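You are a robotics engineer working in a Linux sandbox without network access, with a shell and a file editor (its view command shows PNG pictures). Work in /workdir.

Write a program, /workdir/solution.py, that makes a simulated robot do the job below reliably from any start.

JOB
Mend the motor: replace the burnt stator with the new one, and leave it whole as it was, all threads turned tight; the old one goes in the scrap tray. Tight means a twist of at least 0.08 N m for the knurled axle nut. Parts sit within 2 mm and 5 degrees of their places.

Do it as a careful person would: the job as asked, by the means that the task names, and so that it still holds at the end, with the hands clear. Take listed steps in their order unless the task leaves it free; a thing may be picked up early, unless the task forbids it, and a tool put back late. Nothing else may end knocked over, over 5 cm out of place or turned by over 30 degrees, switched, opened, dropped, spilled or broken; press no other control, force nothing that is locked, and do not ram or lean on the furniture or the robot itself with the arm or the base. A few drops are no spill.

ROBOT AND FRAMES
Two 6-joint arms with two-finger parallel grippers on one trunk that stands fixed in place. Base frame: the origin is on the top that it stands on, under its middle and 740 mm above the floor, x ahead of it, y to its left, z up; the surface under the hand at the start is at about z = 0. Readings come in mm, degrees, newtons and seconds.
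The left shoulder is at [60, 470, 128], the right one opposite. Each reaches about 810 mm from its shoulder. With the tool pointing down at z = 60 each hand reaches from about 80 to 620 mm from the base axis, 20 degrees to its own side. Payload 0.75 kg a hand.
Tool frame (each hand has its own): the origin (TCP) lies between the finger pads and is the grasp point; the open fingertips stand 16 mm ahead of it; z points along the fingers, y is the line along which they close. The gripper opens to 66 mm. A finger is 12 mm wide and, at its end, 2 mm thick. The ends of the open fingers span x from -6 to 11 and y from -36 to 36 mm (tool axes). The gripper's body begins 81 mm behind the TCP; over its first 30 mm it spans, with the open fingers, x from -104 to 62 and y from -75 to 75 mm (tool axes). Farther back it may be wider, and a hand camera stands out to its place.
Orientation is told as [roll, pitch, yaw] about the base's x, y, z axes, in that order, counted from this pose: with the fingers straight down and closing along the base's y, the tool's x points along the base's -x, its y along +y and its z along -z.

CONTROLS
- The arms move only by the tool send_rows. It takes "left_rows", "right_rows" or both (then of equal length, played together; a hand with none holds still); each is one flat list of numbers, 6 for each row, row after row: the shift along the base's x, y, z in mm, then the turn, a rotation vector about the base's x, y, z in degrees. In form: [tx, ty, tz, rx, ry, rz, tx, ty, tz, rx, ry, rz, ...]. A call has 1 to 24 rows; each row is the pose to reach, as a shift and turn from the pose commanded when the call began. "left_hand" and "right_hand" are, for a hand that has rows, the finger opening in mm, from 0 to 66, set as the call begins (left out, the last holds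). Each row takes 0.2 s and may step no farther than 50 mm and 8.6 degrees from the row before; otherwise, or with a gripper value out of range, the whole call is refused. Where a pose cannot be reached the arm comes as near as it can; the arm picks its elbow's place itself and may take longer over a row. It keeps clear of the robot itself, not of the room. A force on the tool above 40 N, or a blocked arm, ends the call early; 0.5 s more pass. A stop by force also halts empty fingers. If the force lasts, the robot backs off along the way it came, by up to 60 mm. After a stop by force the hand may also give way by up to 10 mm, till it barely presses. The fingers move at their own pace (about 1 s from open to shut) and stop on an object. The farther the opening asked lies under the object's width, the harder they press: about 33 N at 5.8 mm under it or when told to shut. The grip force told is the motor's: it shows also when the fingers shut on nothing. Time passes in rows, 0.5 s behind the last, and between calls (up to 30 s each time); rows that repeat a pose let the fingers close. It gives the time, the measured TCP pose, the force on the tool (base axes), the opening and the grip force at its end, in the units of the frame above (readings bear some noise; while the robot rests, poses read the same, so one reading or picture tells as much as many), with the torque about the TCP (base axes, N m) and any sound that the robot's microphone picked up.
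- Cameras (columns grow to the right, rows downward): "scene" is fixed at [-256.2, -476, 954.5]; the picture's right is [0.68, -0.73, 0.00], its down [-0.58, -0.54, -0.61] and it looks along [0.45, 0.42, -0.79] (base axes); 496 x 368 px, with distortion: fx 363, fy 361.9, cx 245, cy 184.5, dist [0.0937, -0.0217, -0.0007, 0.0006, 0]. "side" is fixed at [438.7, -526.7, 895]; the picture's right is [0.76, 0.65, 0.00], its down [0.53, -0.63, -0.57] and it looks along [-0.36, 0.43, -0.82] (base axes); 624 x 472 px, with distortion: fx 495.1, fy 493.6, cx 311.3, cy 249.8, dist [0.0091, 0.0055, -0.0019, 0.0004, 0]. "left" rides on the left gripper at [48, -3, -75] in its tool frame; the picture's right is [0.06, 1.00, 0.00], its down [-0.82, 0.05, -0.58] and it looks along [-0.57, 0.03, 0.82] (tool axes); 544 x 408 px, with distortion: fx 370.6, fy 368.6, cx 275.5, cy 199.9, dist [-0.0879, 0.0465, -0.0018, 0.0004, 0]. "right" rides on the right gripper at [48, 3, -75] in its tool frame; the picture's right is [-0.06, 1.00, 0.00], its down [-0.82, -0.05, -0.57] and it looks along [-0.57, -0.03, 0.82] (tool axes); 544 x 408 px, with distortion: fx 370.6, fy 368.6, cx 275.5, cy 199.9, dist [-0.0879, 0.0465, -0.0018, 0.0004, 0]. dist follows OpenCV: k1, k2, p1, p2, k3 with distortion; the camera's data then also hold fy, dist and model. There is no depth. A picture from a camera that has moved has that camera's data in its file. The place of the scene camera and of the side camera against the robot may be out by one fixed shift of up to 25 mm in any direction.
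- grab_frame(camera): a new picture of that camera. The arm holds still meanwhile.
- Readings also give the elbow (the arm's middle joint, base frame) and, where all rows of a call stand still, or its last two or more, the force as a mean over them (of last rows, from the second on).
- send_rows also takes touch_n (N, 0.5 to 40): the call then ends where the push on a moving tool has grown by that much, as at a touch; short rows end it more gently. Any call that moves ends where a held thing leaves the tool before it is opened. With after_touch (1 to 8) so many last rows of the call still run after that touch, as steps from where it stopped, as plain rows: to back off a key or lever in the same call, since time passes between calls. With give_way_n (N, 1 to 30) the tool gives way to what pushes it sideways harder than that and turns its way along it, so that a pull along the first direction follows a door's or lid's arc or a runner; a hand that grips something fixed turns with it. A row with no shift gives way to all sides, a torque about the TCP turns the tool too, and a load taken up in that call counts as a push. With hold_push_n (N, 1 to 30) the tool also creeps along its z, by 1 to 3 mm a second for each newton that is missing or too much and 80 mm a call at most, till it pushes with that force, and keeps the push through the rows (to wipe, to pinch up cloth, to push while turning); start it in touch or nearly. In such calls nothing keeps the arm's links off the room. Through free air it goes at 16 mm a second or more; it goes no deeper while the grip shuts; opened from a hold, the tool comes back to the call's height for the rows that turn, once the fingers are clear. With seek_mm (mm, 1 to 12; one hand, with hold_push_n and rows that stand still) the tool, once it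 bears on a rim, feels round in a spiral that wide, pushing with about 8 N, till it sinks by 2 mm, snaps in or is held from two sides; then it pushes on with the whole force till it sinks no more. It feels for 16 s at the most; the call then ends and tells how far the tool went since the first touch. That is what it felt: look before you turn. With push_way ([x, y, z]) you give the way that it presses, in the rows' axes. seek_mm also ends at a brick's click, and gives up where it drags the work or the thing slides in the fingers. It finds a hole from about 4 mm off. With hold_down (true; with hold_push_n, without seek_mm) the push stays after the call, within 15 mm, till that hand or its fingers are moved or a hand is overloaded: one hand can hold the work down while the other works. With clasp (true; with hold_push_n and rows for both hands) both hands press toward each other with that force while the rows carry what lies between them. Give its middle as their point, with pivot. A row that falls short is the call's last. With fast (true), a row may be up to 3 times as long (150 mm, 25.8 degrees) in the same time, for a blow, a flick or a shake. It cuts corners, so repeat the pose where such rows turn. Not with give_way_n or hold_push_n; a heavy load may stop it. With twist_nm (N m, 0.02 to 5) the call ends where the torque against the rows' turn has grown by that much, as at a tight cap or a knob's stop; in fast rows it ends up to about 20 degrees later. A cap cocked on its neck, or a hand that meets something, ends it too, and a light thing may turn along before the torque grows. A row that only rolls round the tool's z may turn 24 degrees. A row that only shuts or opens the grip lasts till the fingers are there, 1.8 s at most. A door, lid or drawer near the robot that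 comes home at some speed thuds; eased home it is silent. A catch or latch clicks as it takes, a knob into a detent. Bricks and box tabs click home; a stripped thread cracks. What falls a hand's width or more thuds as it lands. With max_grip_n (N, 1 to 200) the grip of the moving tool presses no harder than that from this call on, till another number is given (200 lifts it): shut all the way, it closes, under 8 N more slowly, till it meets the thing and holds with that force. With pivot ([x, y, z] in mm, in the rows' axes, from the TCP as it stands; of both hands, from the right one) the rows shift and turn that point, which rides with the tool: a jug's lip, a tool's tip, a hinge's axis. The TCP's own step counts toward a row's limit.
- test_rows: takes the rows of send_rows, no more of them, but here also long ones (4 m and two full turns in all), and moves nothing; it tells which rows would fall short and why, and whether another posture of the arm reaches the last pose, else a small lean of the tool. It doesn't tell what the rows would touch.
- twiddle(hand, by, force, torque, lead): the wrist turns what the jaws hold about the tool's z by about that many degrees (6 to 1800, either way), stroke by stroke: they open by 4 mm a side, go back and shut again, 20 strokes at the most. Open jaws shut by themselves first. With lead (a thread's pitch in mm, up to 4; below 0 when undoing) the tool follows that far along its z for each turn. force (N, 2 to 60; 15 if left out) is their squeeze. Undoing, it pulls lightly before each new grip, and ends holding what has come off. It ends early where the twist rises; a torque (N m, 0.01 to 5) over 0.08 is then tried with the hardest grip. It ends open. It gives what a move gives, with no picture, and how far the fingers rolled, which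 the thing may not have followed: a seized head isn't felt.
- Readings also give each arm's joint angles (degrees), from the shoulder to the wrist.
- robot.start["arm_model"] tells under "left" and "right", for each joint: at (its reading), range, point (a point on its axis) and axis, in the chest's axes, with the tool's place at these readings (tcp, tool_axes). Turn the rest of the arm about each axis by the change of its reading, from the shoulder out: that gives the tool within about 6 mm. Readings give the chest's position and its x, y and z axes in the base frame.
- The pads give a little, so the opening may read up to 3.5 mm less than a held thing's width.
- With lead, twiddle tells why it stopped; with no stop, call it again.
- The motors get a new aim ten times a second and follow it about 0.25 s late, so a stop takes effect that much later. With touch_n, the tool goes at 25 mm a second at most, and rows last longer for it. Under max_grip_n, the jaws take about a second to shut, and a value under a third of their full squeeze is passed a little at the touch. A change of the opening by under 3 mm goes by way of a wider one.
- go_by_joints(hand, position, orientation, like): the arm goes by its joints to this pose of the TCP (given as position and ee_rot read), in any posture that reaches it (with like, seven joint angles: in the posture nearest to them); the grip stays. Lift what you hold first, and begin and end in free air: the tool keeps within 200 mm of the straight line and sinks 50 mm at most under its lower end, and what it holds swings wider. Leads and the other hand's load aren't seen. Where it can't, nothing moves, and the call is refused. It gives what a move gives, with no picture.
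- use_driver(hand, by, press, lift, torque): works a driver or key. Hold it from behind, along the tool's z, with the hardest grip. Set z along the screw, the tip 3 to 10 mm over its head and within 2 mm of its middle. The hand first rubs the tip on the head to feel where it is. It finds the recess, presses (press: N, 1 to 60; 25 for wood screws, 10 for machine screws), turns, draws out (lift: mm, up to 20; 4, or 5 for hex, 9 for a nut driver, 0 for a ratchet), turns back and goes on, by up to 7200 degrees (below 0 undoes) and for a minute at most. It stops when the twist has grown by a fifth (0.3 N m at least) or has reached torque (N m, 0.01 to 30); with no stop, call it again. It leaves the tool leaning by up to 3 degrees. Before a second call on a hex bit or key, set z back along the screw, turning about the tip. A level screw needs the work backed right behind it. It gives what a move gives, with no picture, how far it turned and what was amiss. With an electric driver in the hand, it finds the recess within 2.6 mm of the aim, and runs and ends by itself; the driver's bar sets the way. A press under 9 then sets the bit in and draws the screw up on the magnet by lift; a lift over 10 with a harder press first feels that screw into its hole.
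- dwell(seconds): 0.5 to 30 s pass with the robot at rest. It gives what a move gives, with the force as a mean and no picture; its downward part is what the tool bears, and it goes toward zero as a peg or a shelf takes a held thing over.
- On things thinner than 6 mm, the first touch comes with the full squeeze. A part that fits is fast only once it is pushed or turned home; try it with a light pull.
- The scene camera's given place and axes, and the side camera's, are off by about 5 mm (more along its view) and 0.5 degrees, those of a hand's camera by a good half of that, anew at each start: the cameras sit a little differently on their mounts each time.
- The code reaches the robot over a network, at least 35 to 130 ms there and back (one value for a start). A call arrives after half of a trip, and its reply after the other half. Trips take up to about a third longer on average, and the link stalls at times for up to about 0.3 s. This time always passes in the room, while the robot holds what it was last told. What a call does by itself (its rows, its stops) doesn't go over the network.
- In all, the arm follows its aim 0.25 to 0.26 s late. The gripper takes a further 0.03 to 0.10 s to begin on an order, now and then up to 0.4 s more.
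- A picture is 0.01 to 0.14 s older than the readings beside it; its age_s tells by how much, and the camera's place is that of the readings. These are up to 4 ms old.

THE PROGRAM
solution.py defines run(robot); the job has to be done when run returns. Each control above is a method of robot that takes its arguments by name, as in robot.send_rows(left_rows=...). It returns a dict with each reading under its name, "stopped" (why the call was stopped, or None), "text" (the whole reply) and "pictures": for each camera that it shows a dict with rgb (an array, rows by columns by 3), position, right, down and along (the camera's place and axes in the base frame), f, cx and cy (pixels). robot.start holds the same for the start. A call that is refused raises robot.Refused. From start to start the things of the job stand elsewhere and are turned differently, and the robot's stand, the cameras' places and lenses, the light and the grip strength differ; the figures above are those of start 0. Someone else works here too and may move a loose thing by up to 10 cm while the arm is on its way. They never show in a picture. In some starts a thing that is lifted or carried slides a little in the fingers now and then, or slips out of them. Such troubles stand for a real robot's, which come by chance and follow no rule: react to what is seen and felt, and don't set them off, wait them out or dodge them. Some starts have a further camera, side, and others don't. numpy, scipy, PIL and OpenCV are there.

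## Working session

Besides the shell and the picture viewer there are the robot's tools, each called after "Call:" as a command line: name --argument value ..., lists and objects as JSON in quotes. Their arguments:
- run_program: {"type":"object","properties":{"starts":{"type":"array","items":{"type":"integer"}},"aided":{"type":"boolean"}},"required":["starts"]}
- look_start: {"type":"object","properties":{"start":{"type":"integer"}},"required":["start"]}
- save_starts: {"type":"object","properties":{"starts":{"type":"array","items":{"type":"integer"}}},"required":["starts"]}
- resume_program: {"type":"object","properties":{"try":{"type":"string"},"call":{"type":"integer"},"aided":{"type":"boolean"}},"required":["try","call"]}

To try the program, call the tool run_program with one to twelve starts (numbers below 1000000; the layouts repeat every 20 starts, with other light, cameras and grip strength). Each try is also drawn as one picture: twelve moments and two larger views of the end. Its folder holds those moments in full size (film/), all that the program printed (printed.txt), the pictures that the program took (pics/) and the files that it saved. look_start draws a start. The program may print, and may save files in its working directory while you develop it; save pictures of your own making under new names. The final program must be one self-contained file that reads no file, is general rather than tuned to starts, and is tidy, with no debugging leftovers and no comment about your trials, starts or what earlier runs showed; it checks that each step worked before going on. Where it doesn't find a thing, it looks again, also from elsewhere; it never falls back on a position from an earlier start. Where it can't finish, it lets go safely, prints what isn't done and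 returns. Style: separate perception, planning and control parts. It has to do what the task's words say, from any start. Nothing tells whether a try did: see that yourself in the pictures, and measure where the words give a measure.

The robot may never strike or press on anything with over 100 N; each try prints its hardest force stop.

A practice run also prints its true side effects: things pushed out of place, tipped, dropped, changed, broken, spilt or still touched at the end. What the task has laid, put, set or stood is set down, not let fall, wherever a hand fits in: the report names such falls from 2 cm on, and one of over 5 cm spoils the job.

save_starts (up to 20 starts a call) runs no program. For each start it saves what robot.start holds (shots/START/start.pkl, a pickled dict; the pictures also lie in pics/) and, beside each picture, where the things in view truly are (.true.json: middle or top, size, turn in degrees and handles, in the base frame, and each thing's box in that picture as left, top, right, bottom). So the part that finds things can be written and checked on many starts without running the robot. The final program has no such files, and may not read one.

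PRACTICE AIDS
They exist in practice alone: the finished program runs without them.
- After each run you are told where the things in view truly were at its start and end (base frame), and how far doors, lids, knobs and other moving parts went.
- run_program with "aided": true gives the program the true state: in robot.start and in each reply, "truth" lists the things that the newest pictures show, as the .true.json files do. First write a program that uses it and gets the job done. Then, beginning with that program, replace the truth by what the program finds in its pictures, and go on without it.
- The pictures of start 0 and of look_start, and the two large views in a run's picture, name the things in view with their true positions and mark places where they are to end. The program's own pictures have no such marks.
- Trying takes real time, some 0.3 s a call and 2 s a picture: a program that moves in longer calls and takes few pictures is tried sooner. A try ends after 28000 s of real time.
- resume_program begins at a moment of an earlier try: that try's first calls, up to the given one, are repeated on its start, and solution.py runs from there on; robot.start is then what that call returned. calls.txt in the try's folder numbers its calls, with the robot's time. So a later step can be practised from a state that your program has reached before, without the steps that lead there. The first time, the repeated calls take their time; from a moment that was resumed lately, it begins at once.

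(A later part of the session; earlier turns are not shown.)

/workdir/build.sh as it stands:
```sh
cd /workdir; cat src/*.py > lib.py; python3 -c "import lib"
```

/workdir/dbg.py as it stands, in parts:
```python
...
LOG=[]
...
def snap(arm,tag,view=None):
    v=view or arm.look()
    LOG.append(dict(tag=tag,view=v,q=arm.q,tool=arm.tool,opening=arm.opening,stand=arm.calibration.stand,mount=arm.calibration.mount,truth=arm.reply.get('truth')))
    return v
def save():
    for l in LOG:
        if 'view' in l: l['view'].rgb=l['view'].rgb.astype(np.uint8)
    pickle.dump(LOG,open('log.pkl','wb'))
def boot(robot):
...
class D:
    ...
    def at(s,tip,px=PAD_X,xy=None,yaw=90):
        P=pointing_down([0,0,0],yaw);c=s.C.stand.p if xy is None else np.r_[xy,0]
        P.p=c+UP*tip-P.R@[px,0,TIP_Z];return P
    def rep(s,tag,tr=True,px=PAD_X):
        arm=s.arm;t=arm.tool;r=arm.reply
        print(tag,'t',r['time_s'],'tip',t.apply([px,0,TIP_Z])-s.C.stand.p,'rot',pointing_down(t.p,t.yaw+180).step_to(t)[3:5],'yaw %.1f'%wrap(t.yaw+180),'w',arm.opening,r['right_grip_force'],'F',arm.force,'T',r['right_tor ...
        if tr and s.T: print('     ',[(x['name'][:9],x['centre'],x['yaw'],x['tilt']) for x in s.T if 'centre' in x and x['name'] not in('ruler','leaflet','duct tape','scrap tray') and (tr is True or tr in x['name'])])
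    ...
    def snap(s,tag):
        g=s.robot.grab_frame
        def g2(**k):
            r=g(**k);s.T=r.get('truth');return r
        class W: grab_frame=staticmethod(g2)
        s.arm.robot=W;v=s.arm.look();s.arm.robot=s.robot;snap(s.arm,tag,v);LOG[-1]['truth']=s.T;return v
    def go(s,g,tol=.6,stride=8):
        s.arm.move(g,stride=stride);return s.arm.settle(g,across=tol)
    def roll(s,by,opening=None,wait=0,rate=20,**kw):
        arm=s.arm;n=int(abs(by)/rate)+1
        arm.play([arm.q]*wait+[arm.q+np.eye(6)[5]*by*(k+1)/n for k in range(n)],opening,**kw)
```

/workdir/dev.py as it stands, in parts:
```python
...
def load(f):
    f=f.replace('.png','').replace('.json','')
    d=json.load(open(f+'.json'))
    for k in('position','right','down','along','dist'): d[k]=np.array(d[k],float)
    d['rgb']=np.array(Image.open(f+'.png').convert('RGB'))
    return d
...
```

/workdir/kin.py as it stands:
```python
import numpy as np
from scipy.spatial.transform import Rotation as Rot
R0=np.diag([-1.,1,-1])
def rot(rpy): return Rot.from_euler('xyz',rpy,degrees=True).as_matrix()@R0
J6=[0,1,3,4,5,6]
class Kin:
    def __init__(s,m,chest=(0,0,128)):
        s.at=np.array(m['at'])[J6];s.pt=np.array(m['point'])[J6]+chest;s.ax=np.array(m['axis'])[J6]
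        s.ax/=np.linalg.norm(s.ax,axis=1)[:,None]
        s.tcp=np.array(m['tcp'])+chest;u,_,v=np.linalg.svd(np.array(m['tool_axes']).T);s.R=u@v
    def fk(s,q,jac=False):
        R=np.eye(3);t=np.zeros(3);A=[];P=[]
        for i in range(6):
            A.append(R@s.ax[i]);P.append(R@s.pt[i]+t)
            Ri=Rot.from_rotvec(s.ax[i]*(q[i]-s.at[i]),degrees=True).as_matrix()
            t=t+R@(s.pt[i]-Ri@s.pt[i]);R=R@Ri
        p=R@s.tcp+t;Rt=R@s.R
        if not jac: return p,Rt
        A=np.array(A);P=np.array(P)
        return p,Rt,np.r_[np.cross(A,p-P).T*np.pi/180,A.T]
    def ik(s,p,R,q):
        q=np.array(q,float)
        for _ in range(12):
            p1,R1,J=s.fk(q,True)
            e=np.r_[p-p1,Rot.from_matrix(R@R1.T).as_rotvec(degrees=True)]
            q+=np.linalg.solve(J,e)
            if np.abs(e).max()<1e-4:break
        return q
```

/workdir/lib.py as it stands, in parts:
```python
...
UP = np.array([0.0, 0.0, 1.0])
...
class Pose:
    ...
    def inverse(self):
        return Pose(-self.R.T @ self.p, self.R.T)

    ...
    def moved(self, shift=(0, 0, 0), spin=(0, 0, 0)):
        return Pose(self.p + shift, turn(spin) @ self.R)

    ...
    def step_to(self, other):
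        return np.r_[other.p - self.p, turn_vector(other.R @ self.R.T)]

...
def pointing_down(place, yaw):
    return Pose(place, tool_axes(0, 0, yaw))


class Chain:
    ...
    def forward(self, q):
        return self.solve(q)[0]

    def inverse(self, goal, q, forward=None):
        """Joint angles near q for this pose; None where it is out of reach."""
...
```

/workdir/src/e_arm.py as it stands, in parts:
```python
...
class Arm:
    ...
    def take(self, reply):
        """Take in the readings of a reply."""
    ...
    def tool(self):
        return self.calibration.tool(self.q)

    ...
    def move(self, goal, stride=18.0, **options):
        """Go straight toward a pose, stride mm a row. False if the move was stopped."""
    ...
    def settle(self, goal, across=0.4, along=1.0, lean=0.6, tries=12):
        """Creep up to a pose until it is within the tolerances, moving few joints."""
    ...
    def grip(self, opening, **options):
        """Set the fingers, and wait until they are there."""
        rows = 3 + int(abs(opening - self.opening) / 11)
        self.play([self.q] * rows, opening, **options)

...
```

```bash
cd /workdir; cat src/e_arm.py dbg.py solution.py
```

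```text
# =============================================================================
# Control: one arm
# =============================================================================

class Arm:
    """Moves the tool to true poses, making up for the joints' friction.

    A joint follows its command only once that lies at the edge of a dead band.
    slack is where in the band each command is believed to lie.
    """

    BAND = np.array([0.3, 2.2, 1.0, 0.45, 0.35, 0.65])

    def __init__(self, robot, side):
        self.robot, self.side = robot, side
        start = robot.start
        chest = Pose(start["chest position"], np.array(start["chest axes"], float).T)
        self.chain = Chain(start["arm_model"][side], chest)
        self.calibration = Calibration(self.chain)
        self.band = self.BAND.copy()
        self.slack = np.zeros(6)
        self.take(start)

    def take(self, reply):
        """Take in the readings of a reply."""
        side = self.side
        self.reply = reply
        self.reading = Pose(reply[side + "_position"], tool_axes(*reply[side + "_ee_rot"]))
        coarse = np.array(reply[side + "_joint angles"], float)[Chain.JOINTS]
        fine = self.chain.inverse(self.reading, coarse)
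        self.q = coarse if fine is None or np.abs(fine - coarse).max() > 2 else fine
        self.opening = reply[side + "_grip_width"]
        self.force = np.array(reply[side + "_force"], float)
        self.stopped = reply.get("stopped")

    @property
    def tool(self):
        return self.calibration.tool(self.q)

    def joints_for(self, goal, near=None):
        q = self.chain.inverse(goal, self.q if near is None else near, self.calibration.tool)
        if q is None or np.any(q < self.chain.range[:, 0] + 1) or np.any(q > self.chain.range[:, 1] - 1):
            return None
        return q

    def play(self, path, opening=None, relax=0.0, **options):
        """Send one call that takes the joints through the angles in path."""
        before, slack, last = self.q, self.slack.copy(), self.q
        command = self.chain.forward(before + slack)
        rows = []
        for q in path:
            moving = np.abs(q - last) > 0.02
            slack = np.where(moving, np.sign(q - last) * self.band / 2, slack * (1 - relax))
            last = np.where(moving, q, last)
            rows.append(command.step_to(self.chain.forward(q + slack)))
        options[self.side + "_rows"] = [float(x) for x in np.ravel(rows)]
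        if opening is not None:
            options[self.side + "_hand"] = float(opening)
        self.take(self.robot.send_rows(**options))
        self.trail = path[-1] + slack - self.q
        self.slack = np.zeros(6) if self.stopped else np.clip(self.trail, -self.band / 2, self.band / 2)

    def move(self, goal, stride=18.0, **options):
        """Go straight toward a pose, stride mm a row. False if the move was stopped."""
        start = self.tool
        step = start.step_to(goal)
        count = int(max(np.linalg.norm(step[:3]) / stride, np.linalg.norm(step[3:]) / 5)) + 1
        path, q = [], self.q
        for k in range(count):
            q = self.joints_for(start.nudged(step * (k + 1) / count), q)
            if q is None:
                raise Trouble("a pose is out of reach")
            path.append(q)
        for k in range(0, count, 24):
            self.play(path[k:k + 24], **options)
            if self.stopped:
                return False
        return True

    def settle(self, goal, across=0.4, along=1.0, lean=0.6, tries=12):
        """Creep up to a pose until it is within the tolerances, moving few joints."""
        tolerance = np.array([across, across, along, lean, lean, 1.5 * lean])
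        for k in range(tries):
            error = self.tool.step_to(goal) / tolerance
            if np.abs(error).max() <= 1:
                return k + 1
            J = self.chain.solve(self.q)[1] / tolerance[:, None]
            best = None
            for choice in range(1, 64):
                free = np.array([choice >> i & 1 for i in range(6)], bool)
                step = np.zeros(6)
                step[free] = np.linalg.lstsq(J[:, free], error, rcond=None)[0]
                reversal = free & (step * self.slack < 0)
                cost = (np.sum((error - J @ step) ** 2) + free @ [0.05, 0.4, 0.3, 0.05, 0.05, 0.02]
                        + reversal @ [0.02, 0.6, 0.2, 0.02, 0.02, 0.0])
                if best is None or cost < best[0]:
                    best = cost, step
            self.play([self.q + best[1]], relax=0.6)
        return 0

    def grip(self, opening, **options):
        """Set the fingers, and wait until they are there."""
        rows = 3 + int(abs(opening - self.opening) / 11)
        self.play([self.q] * rows, opening, **options)

    def look(self):
        """A picture of the hand's camera, with the camera's true pose."""
        reply = self.robot.grab_frame(camera=self.side)
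        view = View(reply["pictures"][self.side])
        calibration = self.calibration
        calibration.travel(self.q)
        view.pose = self.tool @ calibration.mount
        view.blocked = finger_shadow(view, self.tool, self.opening)
        view.seen = calibration.observe(view, self.q)
        return view
import pickle, numpy as np, lib
from lib import *
np.set_printoptions(linewidth=200,suppress=True,precision=2)
LOG=[]
def truth(robot): return {t['name']:t for t in robot.start['truth']}
def snap(arm,tag,view=None):
    v=view or arm.look()
    LOG.append(dict(tag=tag,view=v,q=arm.q,tool=arm.tool,opening=arm.opening,stand=arm.calibration.stand,mount=arm.calibration.mount,truth=arm.reply.get('truth')))
    return v
def save():
    for l in LOG:
        if 'view' in l: l['view'].rgb=l['view'].rgb.astype(np.uint8)
    pickle.dump(LOG,open('log.pkl','wb'))
def boot(robot):
    T=truth(robot);arm=Arm(robot,'right');C=arm.calibration
    m=np.array(T['knurled axle nut']['centre'])*[1,1,0]
    C.state[8:11]=m[0],m[1],90
    shots=[]
    for p,yaw in(([230,-280,300],70),([220,-200,200],90),(m+[30,-140,200],90)):
        arm.move(pointing_down(p,yaw))
        v=View(robot.grab_frame(camera='right')['pictures']['right']);shots.append((v,arm.opening))
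    C.mount=fit_mount(shots,arm.reading.inverse()@v.pose);print('mount',C.mount.p)
    for p,yaw in(([0,-140,150],90),([60,-110,170],120),([0,-110,230],90),([0,-30,200],90)):
        arm.move(pointing_down(C.stand.p+p,yaw));v=snap(arm,'survey');print(v.seen,C.state,arm.reading.step_to(arm.tool))
    return arm
class D:
    def __init__(s,robot,arm): s.robot=robot;s.arm=arm;s.C=arm.calibration
    def at(s,tip,px=PAD_X,xy=None,yaw=90):
        P=pointing_down([0,0,0],yaw);c=s.C.stand.p if xy is None else np.r_[xy,0]
        P.p=c+UP*tip-P.R@[px,0,TIP_Z];return P
    def rep(s,tag,tr=True,px=PAD_X):
        arm=s.arm;t=arm.tool;r=arm.reply
        print(tag,'t',r['time_s'],'tip',t.apply([px,0,TIP_Z])-s.C.stand.p,'rot',pointing_down(t.p,t.yaw+180).step_to(t)[3:5],'yaw %.1f'%wrap(t.yaw+180),'w',arm.opening,r['right_grip_force'],'F',arm.force,'T',r['right_torque'],'trail',getattr(arm,'trail',None),arm.stopped or '', r['text'].split('1.0]]')[-1].replace('\n',' | '))
        if tr and s.T: print('     ',[(x['name'][:9],x['centre'],x['yaw'],x['tilt']) for x in s.T if 'centre' in x and x['name'] not in('ruler','leaflet','duct tape','scrap tray') and (tr is True or tr in x['name'])])
    T=None
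    def snap(s,tag):
        g=s.robot.grab_frame
        def g2(**k):
            r=g(**k);s.T=r.get('truth');return r
        class W: grab_frame=staticmethod(g2)
        s.arm.robot=W;v=s.arm.look();s.arm.robot=s.robot;snap(s.arm,tag,v);LOG[-1]['truth']=s.T;return v
    def go(s,g,tol=.6,stride=8):
        s.arm.move(g,stride=stride);return s.arm.settle(g,across=tol)
    def roll(s,by,opening=None,wait=0,rate=20,**kw):
        arm=s.arm;n=int(abs(by)/rate)+1
        arm.play([arm.q]*wait+[arm.q+np.eye(6)[5]*by*(k+1)/n for k in range(n)],opening,**kw)
import sys,time; sys.path.insert(0,'/workdir')
from dbg import *
def run(robot):
    arm=boot(robot);C=arm.calibration;d=D(robot,arm)
    arm.grip(34)
    d.go(d.at(142,.5));d.snap('over nut')
    for a in (-150,-120,-90,-60,60,90,120,150):
        r=robot.test_rows(right_rows=[0,0,-28,0,0,0,0,0,-28,0,0,a]);print(a,r['text'][:300],list(r))
    d.go(d.at(114.5,.5));d.snap('at nut');d.rep('at nut',px=0)
    d.roll(70,28)
    for k in range(16):
        print('settle',arm.settle(d.at(114.5+.25*k,0,yaw=20),across=.8,along=1.2,lean=1))
        d.roll(-120,0,wait=4,max_grip_n=25);d.snap('tw');d.rep('tw','knurl',0)
        d.roll(120,28,wait=3)
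    d.roll(-70);d.go(d.at(117,1));arm.grip(0);d.snap('grip');d.rep('grip','knurl')
    arm.move(arm.tool.moved(UP*30),stride=4);d.snap('up');d.rep('up')
    robot.grab_frame(camera='scene')
    save()
```

```bash
cd /workdir; cat runs/007_start11/printed.txt | cut -c1-420; ls runs/007_start11 runs/007_start11/pics | head -60; head -c 3000 runs/007_start11/calls.txt
```

```text
mount [ 45.89   5.76 -77.06]
233 [  0.04  -0.02  -0.09  -1.27   0.89  -0.23  -0.01  -0.02 108.69 -23.22  89.47  -0.     0.     0.04  -0.01  -0.01   0.  ] [ 3.64 -3.11  0.89 -0.94 -1.1   0.62]
159 [ -0.01   0.16  -0.63  -1.36   0.89  -0.86   0.34  -0.05 108.3  -20.28  90.09  -0.02  -0.07  -0.12  -0.01  -0.02   0.01] [ 4.54 -1.15 -0.27 -1.14 -1.05  1.15]
240 [ -0.     0.22  -0.81  -1.27   0.8   -0.54   0.36   0.03 108.47 -18.87  89.83   0.22  -0.55  -0.18   0.12   0.06  -0.11] [ 4.79 -0.13  0.02 -0.72 -1.11  0.45]
164 [  0.     0.58  -0.66  -1.23   0.75  -0.53  -0.23   0.21 107.92 -20.29  89.82   0.15  -0.44  -0.03   0.11   0.12  -0.09] [ 4.32 -1.57  0.34 -0.59 -1.03  0.49]
-150 every row is in reach ['stopped', 'text', 'every row is in reach', 'truth', 'pictures']
-120 every row is in reach ['stopped', 'text', 'every row is in reach', 'truth', 'pictures']
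-90 every row is in reach ['stopped', 'text', 'every row is in reach', 'truth', 'pictures']
-60 every row is in reach ['stopped', 'text', 'every row is in reach', 'truth', 'pictures']
60 every row is in reach ['stopped', 'text', 'every row is in reach', 'truth', 'pictures']
90 every row is in reach ['stopped', 'text', 'every row is in reach', 'truth', 'pictures']
120 every row is in reach ['stopped', 'text', 'every row is in reach', 'truth', 'pictures']
150 every row is in reach ['stopped', 'text', 'every row is in reach', 'truth', 'pictures']
at nut t 30.7 tip [ -0.52  -0.2  114.58] rot [ 0.01 -0.  ] yaw 89.9 w 34.2 0.0 F [-1.4 -5.3 -2.6] T [0.24, -0.02, -0.04] trail [-0.04 -0.02  0.03  0.06 -0.06 -0.06]  
      [('new stato', [195.0, -160.0, 10.0], -29.0, 0), ('purple mo', [108.0, -20.0, 80.0], -90.0, 0), ('long whit', [108.0, -20.0, 98.0], -90.0, 0), ('red thrus', [108.0, -20.0, 107.0], -90.0, 0), ('knurled a', [108.0, -20.0, 124.0], -90.0, 0), ('burnt sta', [108.0, -20.0, 76.0], -90.0, 0)]
settle 9
tw t 41.7 tip [  2.02  -2.25 113.2 ] rot [-1.21  0.44] yaw 139.9 w 16.6 24.5 F [ 1.1 -9.6 -0.3] T [-0.03, -0.04, -0.02] trail [ 0.46 -0.59  1.15 -0.2  -1.52 -0.3 ]  
      [('knurled a', [108.0, -20.0, 124.0], 12.0, 0)]
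settle 8
tw t 54.1 tip [  1.13  -1.33 115.75] rot [-0.71  1.39] yaw 139.6 w 16.8 23.0 F [-0.4 -7.9 -4.3] T [0.15, -0.01, -0.01] trail [ 0.7  -1.25  1.42 -0.92 -2.42  0.02]  
      [('knurled a', [108.0, -20.0, 124.0], 128.0, 0)]
settle 5
tw t 63.7 tip [  1.82  -1.89 118.91] rot [-0.59  1.1 ] yaw 139.5 w 16.9 24.7 F [ -0.2 -10.7 -15.2] T [0.41, -0.02, -0.07] trail [ 0.77 -1.36  1.21 -1.12 -2.04  0.18]  
      [('knurled a', [108.0, -20.0, 124.0], -119.0, 0)]
settle 9
tw t 76.1 tip [  1.82  -1.8  119.28] rot [-1.62  1.71] yaw 139.6 w 16.6 22.4 F [ -1.4 -12.4 -14.8] T [0.4, 0.02, -0.04] trail [ 0.86 -1.67  1.78 -1.55 -2.7   0.39]  
      [('knurled a', [108.0, -20.0, 125.0], -9.0, 0)]
settle 5
tw t 85.3 tip [  1.35  -1.47 121.71] rot [-1.21  1.64] yaw 139.3 w 16.4 23.7 F [ -1.2 -12.8 -14.6] T [0.37, -0.01, -0.04] trail [ 0.86 -1.6   1.97 -1.4  -2.88  0.35]  
      [('knurled a', [108.0, -20.0, 125.0], 107.0, 0)]
settle 10
tw t 98.2 tip [ -0.56   0.03 116.97] rot [-2.42  2.29] yaw 139.6 w 16.6 23.6 F [ -0.6 -13.5  -8.7] T [0.47, -0.01, -0.06] trail [ 0.85 -1.92  2.93 -1.88 -3.79  0.24]  
      [('knurled a', [108.0, -20.0, 125.0], -123.0, 0)]
settle 6
tw t 109.0 tip [  1.81  -1.81 117.4 ] rot [-1.34  1.63] yaw 139.2 w 16.7 22.3 F [ -1.   -7.2 -13.3] T [0.45, -0.02, -0.06] trail [ 0.83 -0.97  1.49 -1.37 -2.4   0.18]  
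      [('knurled a', [108.0, -20.0, 125.0], -10.0, 0)]
settle 9
tw t 122.0 tip [  1.67  -1.72 119.8 ] rot [-1.93  2.01] yaw 139.4 w 16.5 23.6 F [ -0.1 -13.  -15. ] T [0.3, -0.01, -0.07] trail [ 1.04 -1.62  2.27 -1.65 -3.63  0.64]  
      [('knurled a', [108.0, -20.0, 126.0], 106.0, 0)]
settle 5
tw t 131.3 tip [  1.81  -1.66 118.07] rot [-0.36  1.41] yaw 139.6 w 16.7 22.6 F [-0.3 -6.5 -6.7] T [0.48, -0.08, -0.05] trail [ 0.82 -0.87  0.98 -1.42 -1.81  0.53]  
      [('knurled a', [108.0, -20.0, 126.0], -142.0, 0)]
settle 9
tw t 144.5 tip [  1.26  -1.38 118.67] rot [-1.55  1.11] yaw 139.7 w 16.2 24.0 F [  0.7 -11.6  -5.8] T [0.5, -0.16, -0.06] trail [ 0.77 -1.07  1.48 -0.88 -2.42  0.14]  
      [('knurled a', [108.0, -20.0, 126.0], -23.0, 0)]
settle 6
tw t 155.2 tip [  0.79  -1.05 119.17] rot [-2.04  2.09] yaw 139.4 w 16.9 23.1 F [ -1.   -9.6 -13.6] T [0.44, -0.04, -0.05] trail [ 1.02 -1.74  2.96 -1.84 -3.5   0.67]  
      [('knurled a', [108.0, -20.0, 126.0], 95.0, 0)]
settle 4
tw t 164.7 tip [  1.72  -1.54 123.88] rot [-1.67  1.89] yaw 139.7 w 16.3 22.8 F [ -1.1 -14.  -15.5] T [0.37, -0.06, -0.06] trail [ 1.03 -1.82  2.32 -1.64 -3.19  0.82]  
      [('knurled a', [108.0, -20.0, 127.0], -145.0, 0)]
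settle 6
tw t 174.9 tip [  1.38  -1.46 118.57] rot [-1.53  1.9 ] yaw 139.6 w 16.5 23.7 F [-1.  -6.6 -8.8] T [0.51, -0.12, -0.07] trail [ 0.94 -1.41  2.34 -1.74 -2.76  0.71]  
      [('knurled a', [108.0, -20.0, 127.0], -28.0, 0)]
settle 4
tw t 184.2 tip [  3.45  -2.6  125.43] rot [-1.37  1.77] yaw 139.2 w 15.6 18.9 F [ 1.5 -9.3 -9.4] T [0.35, -0.03, -0.01] trail [ 1.13 -1.63  2.44 -1.35 -3.32  0.48]  
      [('knurled a', [108.0, -20.0, 127.0], 77.0, 0)]
settle 10
tw t 197.5 tip [  0.57  -0.72 118.13] rot [-1.47  1.65] yaw 139.2 w 16.8 22.9 F [  0.3 -13.    0.2] T [0.34, -0.2, -0.02] trail [ 0.81 -0.49  2.19 -1.08 -3.14 -0.01]  
      [('knurled a', [108.0, -20.0, 127.0], -163.0, 0)]
settle 5
tw t 207.8 tip [  0.62  -0.96 119.8 ] rot [-1.38  1.73] yaw 139.7 w 16.7 22.1 F [ -1.2 -11.3  -6.6] T [0.42, -0.03, -0.04] trail [ 0.75 -1.58  2.1  -1.62 -2.85  0.4 ]  
      [('knurled a', [108.0, -20.0, 128.0], -50.0, 0)]
grip t 219.2 tip [ -0.11  -1.84 117.08] rot [-0.04 -0.01] yaw 89.9 w 16.6 23.5 F [-0.1  1.1 -2.9] T [0.0, 0.0, 0.0] trail [-0.08 -0.43 -0.48  0.1   0.19  0.1 ]  
      [('knurled a', [108.0, -20.0, 128.0], -50.0, 0)]
up t 221.3 tip [ -0.     0.48 143.61] rot [ 0.5 -0.1] yaw 89.9 w 0.0 23.0 F [0.8 5.5 3. ] T [-0.24, 0.06, 0.03] trail [-0.1  -1.28 -0.9   0.06  1.25  0.09] stopped in row 8 (right hand): the held thing left the tool; the commanded pose is now the measured one  | stopped in row 8 (right hand): the held thing left the tool; the commanded pose is now the measured one
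      [('new stato', [195.0, -160.0, 10.0], -29.0, 0), ('purple mo', [108.0, -20.0, 80.0], -90.0, 0), ('long whit', [108.0, -20.0, 98.0], -90.0, 0), ('red thrus', [108.0, -20.0, 107.0], -90.0, 0), ('knurled a', [108.0, -20.0, 128.0], -54.0, 0), ('burnt sta', [108.0, -20.0, 76.0], -90.0, 0)]
runs/007_start11:
calls.txt
film
film.png
log.pkl
pics
printed.txt
solution.py

runs/007_start11/pics:
000_left.json
000_left.png
000_right.json
000_right.png
000_scene.json
000_scene.png
000_side.json
000_side.png
002_right.json
002_right.png
005_right.json
005_right.png
007_right.json
007_right.png
009_right.json
009_right.png
012_right.json
012_right.png
014_right.json
014_right.png
016_right.json
016_right.png
030_right.json
030_right.png
045_right.json
045_right.png
058_right.json
058_right.png
070_right.json
070_right.png
079_right.json
079_right.png
092_right.json
092_right.png
100_right.json
100_right.png
114_right.json
114_right.png
124_right.json
124_right.png
137_right.json
137_right.png
145_right.json
145_right.png
157_right.json
157_right.png
166_right.json
166_right.png
173_right.json
173_right.png
1 3.4 s send_rows
2 3.5 s grab_frame
3 5.5 s send_rows
4 5.6 s grab_frame
5 7.4 s send_rows
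6 7.4 s grab_frame
7 8.8 s send_rows
8 8.9 s grab_frame
9 10.7 s send_rows
10 10.8 s grab_frame
11 12.8 s send_rows
12 12.9 s grab_frame
13 14.5 s send_rows
14 14.5 s grab_frame
15 16.7 s send_rows
16 18.8 s send_rows
17 19.7 s send_rows
18 20.4 s send_rows
19 21.2 s send_rows
20 21.9 s send_rows
21 22.7 s send_rows
22 23.5 s send_rows
23 24.2 s send_rows
24 25.0 s send_rows
25 25.8 s send_rows
26 25.8 s grab_frame
27 25.9 s test_rows
28 26.0 s test_rows
29 26.0 s test_rows
30 26.1 s test_rows
31 26.1 s test_rows
32 26.2 s test_rows
33 26.2 s test_rows
34 26.3 s test_rows
35 27.6 s send_rows
36 28.4 s send_rows
37 29.2 s send_rows
38 29.9 s send_rows
39 30.7 s send_rows
40 30.8 s grab_frame
41 32.2 s send_rows
42 32.9 s send_rows
43 33.7 s send_rows
44 34.5 s send_rows
45 35.2 s send_rows
46 36.0 s send_rows
47 36.8 s send_rows
48 37.5 s send_rows
49 38.3 s send_rows
50 41.7 s send_rows
51 41.7 s grab_frame
52 45.4 s send_rows
53 46.1 s send_rows
54 46.9 s send_rows
55 47.7 s send_rows
56 48.4 s send_rows
57 49.2 s send_rows
58 50.0 s send_rows
59 50.7 s send_rows
60 54.1 s send_rows
61 54.1 s grab_frame
62 57.4 s send_rows
63 58.1 s send_rows
64 58.9 s send_rows
65 59.7 s send_rows
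66 60.5 s send_rows
67 63.7 s send_rows
68 63.8 s grab_frame
69 66.6 s send_rows
70 67.3 s send_rows
71 68.1 s send_rows
72 68.9 s send_rows
73 69.6 s send_rows
74 70.4 s send_rows
75 71.2 s send_rows
76 71.9 s send_rows
77 72.7 s send_rows
78 76.1 s send_rows
79 76.1 s grab_frame
80 79.0 s send_rows
81 79.8 s send_rows
82 80.5 s send_rows
83 81.3 s send_rows
84 82.1 s send_rows
85 85.3 s send_rows
86 85.3 s grab_frame
87 88.1 s send_rows
88 88.9 s send_rows
89 89.7 s send_rows
90 90.4 s send_rows
91 91.2 s send_rows
92 92.0 s send_rows
93 92.7 s send_rows
94 93.5 s send_rows
95 94.3 s send_rows
96 95.0 s send_rows
97 98.2 s send_rows
98 98.4 s grab_frame
99 102.0 s send_rows
100 102.8 s send_rows
101 103.6 s send_rows
102 104.3 s send_rows
103 105.1 s send_rows
104 105.9 s send_rows
105 109.0 s send_rows
106 109.1 s grab_frame
107 112.7 s send_rows
108 113.5 s send_rows
109 114.3 s send_rows
110 115.0 s send_rows
111 115.8 s send_rows
112 116.6 s send_rows
113 117.3 s send_rows
114 118.1 s send_rows
115 118.9 s send_rows
116 122.0 s send_rows
117 122.1 s grab_frame
118 124.9 s send_rows
119 125.7 s send_rows
120 126.4 s send_rows
121 127.2 s send_rows
122 128.0 s send_rows
123 131.3 s send_rows
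124 131.4 s grab_frame
125 135.0 s send_rows
126 135.8 s send_rows
127 136.6 s send_rows
128 137.3 s send_rows
129 138.1 s send_rows
130 138.9 s send_rows
131 139.6 s send_rows
132 140.4 s send_rows
133 141.2 s send_rows
134 144.5 s send_rows
135 144.6 s grab_frame
136 148.2 s send_rows
137 149.0 s send_rows
138 149.8 s send_rows
139 150.5 s send_rows
140 151.3 s send_rows
141 152.1 s send_rows
142 155.2 s send_rows
143 155.3 s grab_frame
144 159.0 s send_rows
145 159.7 s send_rows
146 
```

View /workdir/start0/pics/000_side.png

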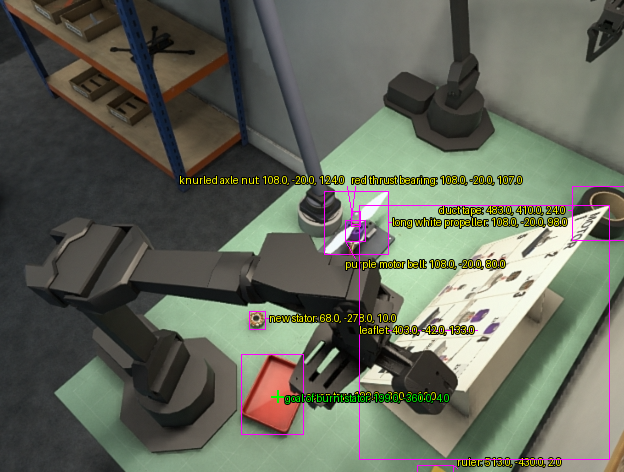

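View /workdir/start0/pics/000_scene.png

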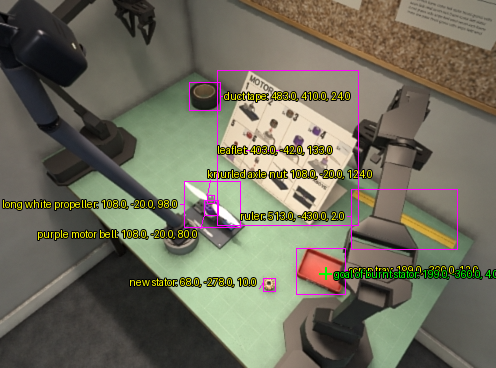

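```bash
cd /workdir; python3 -c "
import pickle
for s in range(20):
    d=pickle.load(open(f'shots/{s}/start.pkl','rb'))
    print(s,d['right_position'],d['right_ee_rot'],d['right_joint angles'],d['left_position'],d['left_ee_rot'])
print(d['arm_model']['right'])
"; cat exp.py; cat ana.py
```

```text
0 [318.5, -351.3, 325.7] [-0.2, 0.1, 0.0] [24.8, -11.3, 0.0, 83.5, -0.1, 108.0, 24.7] [300.3, 470.5, 325.7] [0.0, 0.5, 0.0]
1 [291.3, -300.7, 330.8] [-0.3, 0.4, 0.1] [36.2, -10.4, 0.0, 81.6, 0.0, 109.3, 36.1] [300.1, 469.9, 327.0] [0.2, 0.3, 0.2]
2 [348.6, -363.5, 287.9] [-0.1, 0.3, 0.1] [20.3, -8.6, 0.0, 88.3, 0.0, 100.7, 20.2] [396.5, 470.0, 283.6] [0.1, 0.6, -0.1]
3 [307.8, -447.1, 288.1] [-0.2, 0.3, -0.3] [5.4, -19.6, 0.0, 98.6, -0.2, 101.4, 5.6] [396.9, 469.7, 282.7] [0.0, 0.5, 0.0]
4 [317.2, -273.3, 287.1] [-0.4, 0.4, 0.1] [37.4, -5.5, 0.0, 85.0, 0.0, 101.0, 37.3] [396.6, 469.9, 284.1] [0.1, 0.6, 0.1]
5 [280.5, -310.6, 359.7] [-0.4, 0.3, 0.1] [35.9, -11.1, 0.0, 76.4, -0.1, 115.2, 35.8] [300.4, 470.6, 325.4] [0.1, 0.5, -0.1]
6 [347.4, -407.7, 287.9] [-0.1, 0.4, 0.2] [12.2, -11.2, 0.0, 90.9, -0.1, 100.8, 12.0] [396.8, 470.6, 283.2] [-0.1, 0.5, -0.2]
7 [262.5, -359.4, 349.0] [-0.2, 0.3, 0.0] [28.6, -19.4, 0.0, 86.2, -0.1, 113.6, 28.5] [300.5, 469.7, 326.0] [0.1, 0.4, 0.0]
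8 [287.4, -360.7, 338.2] [-0.1, 0.4, 0.1] [25.6, -16.4, 0.0, 85.8, 0.1, 111.0, 25.5] [300.0, 470.5, 326.2] [0.0, 0.4, -0.1]
9 [314.3, -339.8, 288.0] [-0.2, 0.3, 0.1] [27.2, -12.8, 0.0, 92.5, -0.1, 100.7, 27.1] [396.6, 471.0, 284.8] [-0.1, 0.6, -0.1]
10 [310.6, -170.1, 285.9] [-0.5, 0.4, 0.1] [50.1, 8.1, 0.0, 68.6, 0.0, 104.0, 50.0] [277.2, 85.7, 285.0] [0.8, 0.4, 0.0]
11 [275.9, -404.4, 288.0] [-0.1, 0.3, 0.1] [16.8, -23.9, 0.0, 102.1, 0.0, 102.1, 16.8] [396.5, 470.8, 283.7] [0.0, 0.6, -0.2]
12 [273.2, -380.4, 351.0] [-0.2, 0.2, -0.1] [22.9, -19.3, 0.0, 85.7, -0.1, 113.8, 22.8] [300.4, 470.4, 326.1] [0.0, 0.4, -0.1]
13 [285.3, -306.6, 331.6] [-0.3, 0.4, 0.1] [36.0, -11.9, 0.0, 83.0, 0.0, 109.4, 35.8] [300.3, 469.8, 327.7] [0.1, 0.3, 0.1]
14 [288.3, -303.2, 341.2] [-0.2, 0.5, 0.1] [36.1, -10.4, 0.0, 79.5, 0.1, 111.5, 36.0] [300.4, 470.6, 325.5] [0.0, 0.5, -0.1]
15 [381.9, -413.5, 286.4] [-0.2, 0.6, 0.1] [10.0, -4.8, 0.0, 84.5, -0.1, 101.1, 9.9] [396.7, 470.7, 281.2] [-0.1, 0.6, -0.1]
16 [338.0, -456.7, 287.9] [0.0, 0.3, 0.1] [2.7, -14.2, 0.0, 93.8, 0.1, 100.8, 2.6] [396.8, 470.7, 283.4] [-0.1, 0.6, -0.1]
17 [250.5, -335.2, 370.8] [-0.1, 0.2, 0.1] [35.2, -17.3, 0.0, 79.8, 0.1, 117.8, 35.2] [300.2, 469.9, 326.2] [0.1, 0.4, 0.1]
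18 [287.3, -304.8, 310.5] [-0.4, 0.4, 0.1] [36.1, -12.6, 0.0, 87.8, -0.1, 105.3, 35.9] [396.7, 469.5, 306.7] [0.2, 0.6, 0.1]
19 [242.1, -341.2, 386.6] [-0.1, 0.3, 0.2] [35.2, -17.5, 0.0, 76.5, 0.1, 121.3, 35.1] [300.4, 469.8, 326.7] [0.1, 0.3, 0.1]
{'at': [35.2, -17.51, 0.0, 76.54, 0.13, 121.26, 35.09], 'range': [[-175.0, 175.0], [-104.0, 70.0], [0.0, 0.0], [2.0, 178.0], [-175.0, 175.0], [-105.0, 126.0], [-175.0, 175.0]], 'point': [[60.0, -470.0, -48.0], [60.0, -470.0, 0.0], [60.0, -470.0, 0.0], [32.6, -489.3, 304.1], [172.8, -390.4, 407.0], [242.8, -341.0, 458.4], [242.3, -341.2, 353.7]], 'axis': [[0.0, 0.0, 1.0], [-0.5765, 0.8171, 0.0], [0.0, 0.0, 0.0], [-0.5765, 0.8171, 0.0], [0.7006, 0.4943, 0.5147], [-0.5774, 0.8164, 0.0019], [-0.0052, -0.0013, -1.0]], 'slides': [False, False, False, False, False, False, False], 'tcp': [241.9, -341.3, 258.7], 'tool_axes': [[-1.0, -0.0023, 0.0044], [-0.0023, 1.0, -0.0013], [-0.0044, -0.0013, -1.0]]}
import numpy as np, pickle
from scipy.spatial.transform import Rotation as Rot
R0=np.diag([-1.,1,-1])
def rot(rpy): return Rot.from_euler('xyz',rpy,degrees=True).as_matrix()@R0
class X:
    def __init__(s,robot,h='right'):
        s.robot=robot;s.h=h;s.r=robot.start;s.log=[]
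        s.p=np.array(s.r[h+'_position'],float);s.R=rot(s.r[h+'_ee_rot'])
        s.note('start')
    def note(s,tag):
        s.log.append(dict(tag=tag,cp=s.p.copy(),cR=s.R.copy(),r={k:v for k,v in s.r.items() if k!='pictures'}))
    def cmd(s,p,R=None,step=25,hold=0,tag='',hand=None,**kw):
        R=s.R if R is None else R
        d=np.array(p,float)-s.p;rv=Rot.from_matrix(R@s.R.T).as_rotvec(degrees=True)
        n=min(int(max(np.linalg.norm(d)/step,np.linalg.norm(rv)/7))+1,24-hold)
        rows=[np.r_[d,rv]*(k+1)/n for k in range(n)];rows+=[rows[-1]]*hold
        if hand is not None: kw[s.h+'_hand']=hand
        s.r=s.robot.send_rows(**{s.h+'_rows':[float(x) for x in np.ravel(rows)]},**kw)
        s.p=np.array(p,float);s.R=R;s.note(tag)
        r=s.r;h=s.h
        print(tag,r['time_s'],s.p.round(1),r[h+'_position'],r[h+'_ee_rot'],r[h+'_force'],r[h+'_grip_width'],r['stopped'])
    def pic(s,c=None,tag=''):
        r=s.robot.grab_frame(camera=c or s.h)
        s.log.append(dict(tag='pic'+tag,pic=r['pictures'][c or s.h],r={k:v for k,v in s.r.items() if k!='pictures'}))
        return r['pictures'][c or s.h]
    def save(s): pickle.dump(s.log,open('log.pkl','wb'))
from kin import *
import pickle,sys
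L=pickle.load(open(sys.argv[1]+'/log.pkl','rb'))
K=Kin(L[0]['r']['arm_model']['right'])
for l in L:
    if 'cp' not in l: continue
    r=l['r'];q0=np.array(r['right_joint angles'])[J6]
    q=K.ik(np.array(r['right_position']),rot(r['right_ee_rot']),q0);qc=K.ik(l['cp'],l['cR'],q0)
    f=lambda a,s='%5.2f':' '.join(s%v for v in a)
    print('%2s'%l['tag'],f(qc[[1,2,4]]),'|',f(q[[1,2,4]]),'|',f(q0[[1,2,4]],'%.1f'),'|',f((qc-q)[[0,1,2,3,4]]),'|',f(r['right_force'],'%5.1f'))
```

```bash
cd /workdir; python3 - <<'E'
import re
s=open('src/e_arm.py').read()
s=s.replace('''        self.slack = np.zeros(6)
        self.take(start)
''','''        self.slack = np.zeros(6)
        self.take(start)
        self.command = pointing_down(self.reading.p, 0)
        self.aim = self.chain.inverse(self.command, self.q)
''')
s=s.replace('''        before, slack, last = self.q, self.slack.copy(), self.q
        command = self.chain.forward(before + slack)
        rows = []
''','''        slack, last = self.slack.copy(), self.q
        sag = self.aim - self.q - slack
        rows = []
''')
s=s.replace('''            rows.append(command.step_to(self.chain.forward(q + slack)))
''','''            rows.append(self.command.step_to(self.chain.forward(q + slack + sag)))
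''')
s=s.replace('''        self.trail = path[-1] + slack - self.q
''','''        self.trail = path[-1] + slack - self.q
        self.aim = self.q if self.stopped else path[-1] + slack + sag
        self.command = self.chain.forward(self.aim)
        CALLS.append((self.reply["time_s"], self.aim, self.q, self.force, self.reply[self.side + "_torque"], self.opening, bool(self.stopped)))
''')
s=s.replace('class Arm:','CALLS = []\n\n\nclass Arm:')
open('src/e_arm.py','w').write(s)
s=open('dbg.py').read()
s=s.replace("    pickle.dump(LOG,open('log.pkl','wb'))","    pickle.dump(LOG,open('log.pkl','wb'));pickle.dump(lib.CALLS,open('calls.pkl','wb'))")
open('dbg.py','w').write(s)
E
sh build.sh
cat > solution.py <<'E'
import sys,time; sys.path.insert(0,'/workdir')
from dbg import *
def run(robot):
    arm=boot(robot);C=arm.calibration;d=D(robot,arm)
    arm.grip(30)
    d.go(d.at(142,.5));d.snap('over nut')
    d.go(d.at(114.5,.5));d.snap('at nut');d.rep('at nut',px=0)
    d.roll(90,30)
    for k in range(22):
        print('settle',arm.settle(d.at(114+.4*k,0,yaw=0),across=.8,along=1.2,lean=1))
        d.roll(-180,0,wait=4,max_grip_n=20);d.snap('tw');d.rep('tw','knurl',0)
        nut=[x for x in d.T if 'knurl' in x['name']]
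        d.roll(180,30,wait=3)
    d.roll(-90);d.go(d.at(124,1));arm.grip(0);d.snap('grip');d.rep('grip','knurl')
    arm.move(arm.tool.moved(UP*40),stride=4);d.snap('up');d.rep('up')
    robot.grab_frame(camera='scene')
    save()
E
```

```text
(no output)
```

Call:
run_program --starts '[11]' --aided true

```text
start 11: the program ran to its end; ended at 239 s after 147 calls; force stops 0; side effects: mend nut is still touched; picture: runs/008_start11/film.png
truly, at the start (base frame, mm): new stator middle [195.0, -160.0, 10.0], turned -29.0 degrees; purple motor bell middle [108.0, -20.0, 80.0], turned -90.0 degrees; long white propeller middle [108.0, -20.0, 98.0], turned -90.0 degrees; red thrust bearing middle [108.0, -20.0, 107.0], turned -90.0 degrees; knurled axle nut middle [108.0, -20.0, 124.0], turned -90.0 degrees; scrap tray top [73.0, -202.0, 4.0], turned 26.0 degrees; duct tape middle [483.0, 410.0, 24.0], turned -60.0 degrees; ruler middle [513.0, -430.0, 2.0], turned -84.0 degrees; scrap tray middle [73.0, -202.0, 12.0], turned 26.0 degrees
truly, at the end (base frame, mm): new stator middle [195.0, -160.0, 10.0], turned -29.0 degrees; purple motor bell middle [108.0, -20.0, 80.0], turned -90.0 degrees; long white propeller middle [108.0, -20.0, 98.0], turned -90.0 degrees; red thrust bearing middle [108.0, -20.0, 107.0], turned -90.0 degrees; knurled axle nut middle [109.0, -18.0, 168.0], turned -169.0 degrees; burnt stator middle [108.0, -20.0, 76.0], turned -90.0 degrees; scrap tray top [73.0, -202.0, 4.0], turned 26.0 degrees; scrap tray middle [73.0, -202.0, 12.0], turned 26.0 degrees; duct tape middle [483.0, 410.0, 24.0], turned -60.0 degrees; leaflet middle [416.0, -23.0, 133.0], turned -82.0 degrees
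, 0)]
settle 3
tw t 163.8 tip [  3.65  -0.97 119.79] rot [0.   0.19] yaw 179.4 w 16.6 19.2 F [ 1.1 -7.3  0.8] T [0.32, -0.12, 0.02] trail [ 0.53  0.03  0.06 -0.19 -0.18 -0.32]  
      [('knurled a', [108.0, -20.0, 129.0], 10.0, 0)]
settle 4
tw t 174.0 tip [  3.31  -1.01 120.83] rot [0.03 0.32] yaw 180.0 w 16.4 18.6 F [ 0.2 -2.   0.3] T [-0.2, -0.09, -0.03] trail [ 0.43  0.07  0.07 -0.21 -0.29 -0.01]  
      [('knurled a', [108.0, -20.0, 129.0], -168.0, 0)]
settle 2
tw t 182.2 tip [  4.22  -0.97 121.58] rot [0.   0.12] yaw 179.3 w 16.9 19.1 F [ 3.6 -1.1 -0.6] T [-0.17, 0.05, 0.0] trail [ 0.73  0.06  0.07 -0.   -0.09 -0.17]  
      [('knurled a', [108.0, -20.0, 129.0], 12.0, 0)]
settle 1
tw t 189.6 tip [  3.48  -0.79 123.47] rot [0.06 0.13] yaw 179.3 w 16.5 18.8 F [ -0.6 -10.   -0.1] T [0.26, -0.07, 0.03] trail [ 0.4   0.14  0.32 -0.   -0.42 -0.69]  
      [('knurled a', [106.0, -20.0, 130.0], -168.0, 0)]
settle 5
tw t 200.2 tip [  2.63  -0.94 123.15] rot [0.06 0.18] yaw 179.1 w 16.7 18.9 F [2.1 0.1 0.7] T [-0.23, -0.08, 0.01] trail [ 0.63  0.06  0.19 -0.18 -0.47 -0.18]  
      [('knurled a', [108.0, -20.0, 130.0], 8.0, 0)]
settle 1
tw t 207.4 tip [  2.43  -0.92 122.82] rot [0.11 0.29] yaw 179.1 w 16.5 18.9 F [ 1.5 -2.5  0.6] T [-0.22, -0.12, 0.01] trail [ 0.34  0.07  0.09 -0.29  0.   -0.28]  
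      [('knurled a', [108.0, -20.0, 129.0], -169.0, 0)]
settle 2
tw t 215.6 tip [  2.35  -0.55 123.42] rot [0.32 0.2 ] yaw 179.5 w 16.9 18.3 F [ 1.5 -5.   0.9] T [-0.13, 0.02, 0.01] trail [ 0.44  0.12  0.05 -0.2  -0.34  0.02]  
      [('knurled a', [108.0, -20.0, 130.0], 12.0, 1)]
settle 4
tw t 225.3 tip [  2.5   -1.07 123.  ] rot [0.39 0.21] yaw 179.7 w 16.6 19.2 F [0.6 2.4 0.8] T [-0.18, -0.03, 0.02] trail [ 0.45  0.17 -0.   -0.31  0.24 -0.13]  
      [('knurled a', [108.0, -20.0, 129.0], -168.0, 1)]
grip t 236.2 tip [  0.08  -0.96 126.45] rot [-0.22  0.08] yaw 90.0 w 16.6 18.8 F [-0.7 -6.1 -0.7] T [0.14, 0.02, -0.01] trail [-0.02  0.01  0.45  0.06 -0.48  0.07]  
      [('knurled a', [108.0, -20.0, 129.0], -168.0, 1)]
up t 239.1 tip [  0.88   1.16 165.16] rot [-0.14  0.2 ] yaw 89.9 w 16.6 19.4 F [ 0.3  1.4 -6.1] T [0.26, -0.07, 0.05] trail [ 0.13 -1.5  -0.11 -0.13  0.25  0.17]  
      [('new stato', [195.0, -160.0, 10.0], -29.0, 0), ('purple mo', [108.0, -20.0, 80.0], -90.0, 0), ('long whit', [108.0, -20.0, 98.0], -90.0, 0), ('red thrus', [108.0, -20.0, 107.0], -90.0, 0), ('knurled a', [109.0, -18.0, 168.0], -169.0, 0), ('burnt sta', [108.0, -20.0, 76.0], -90.0, 0)]
```

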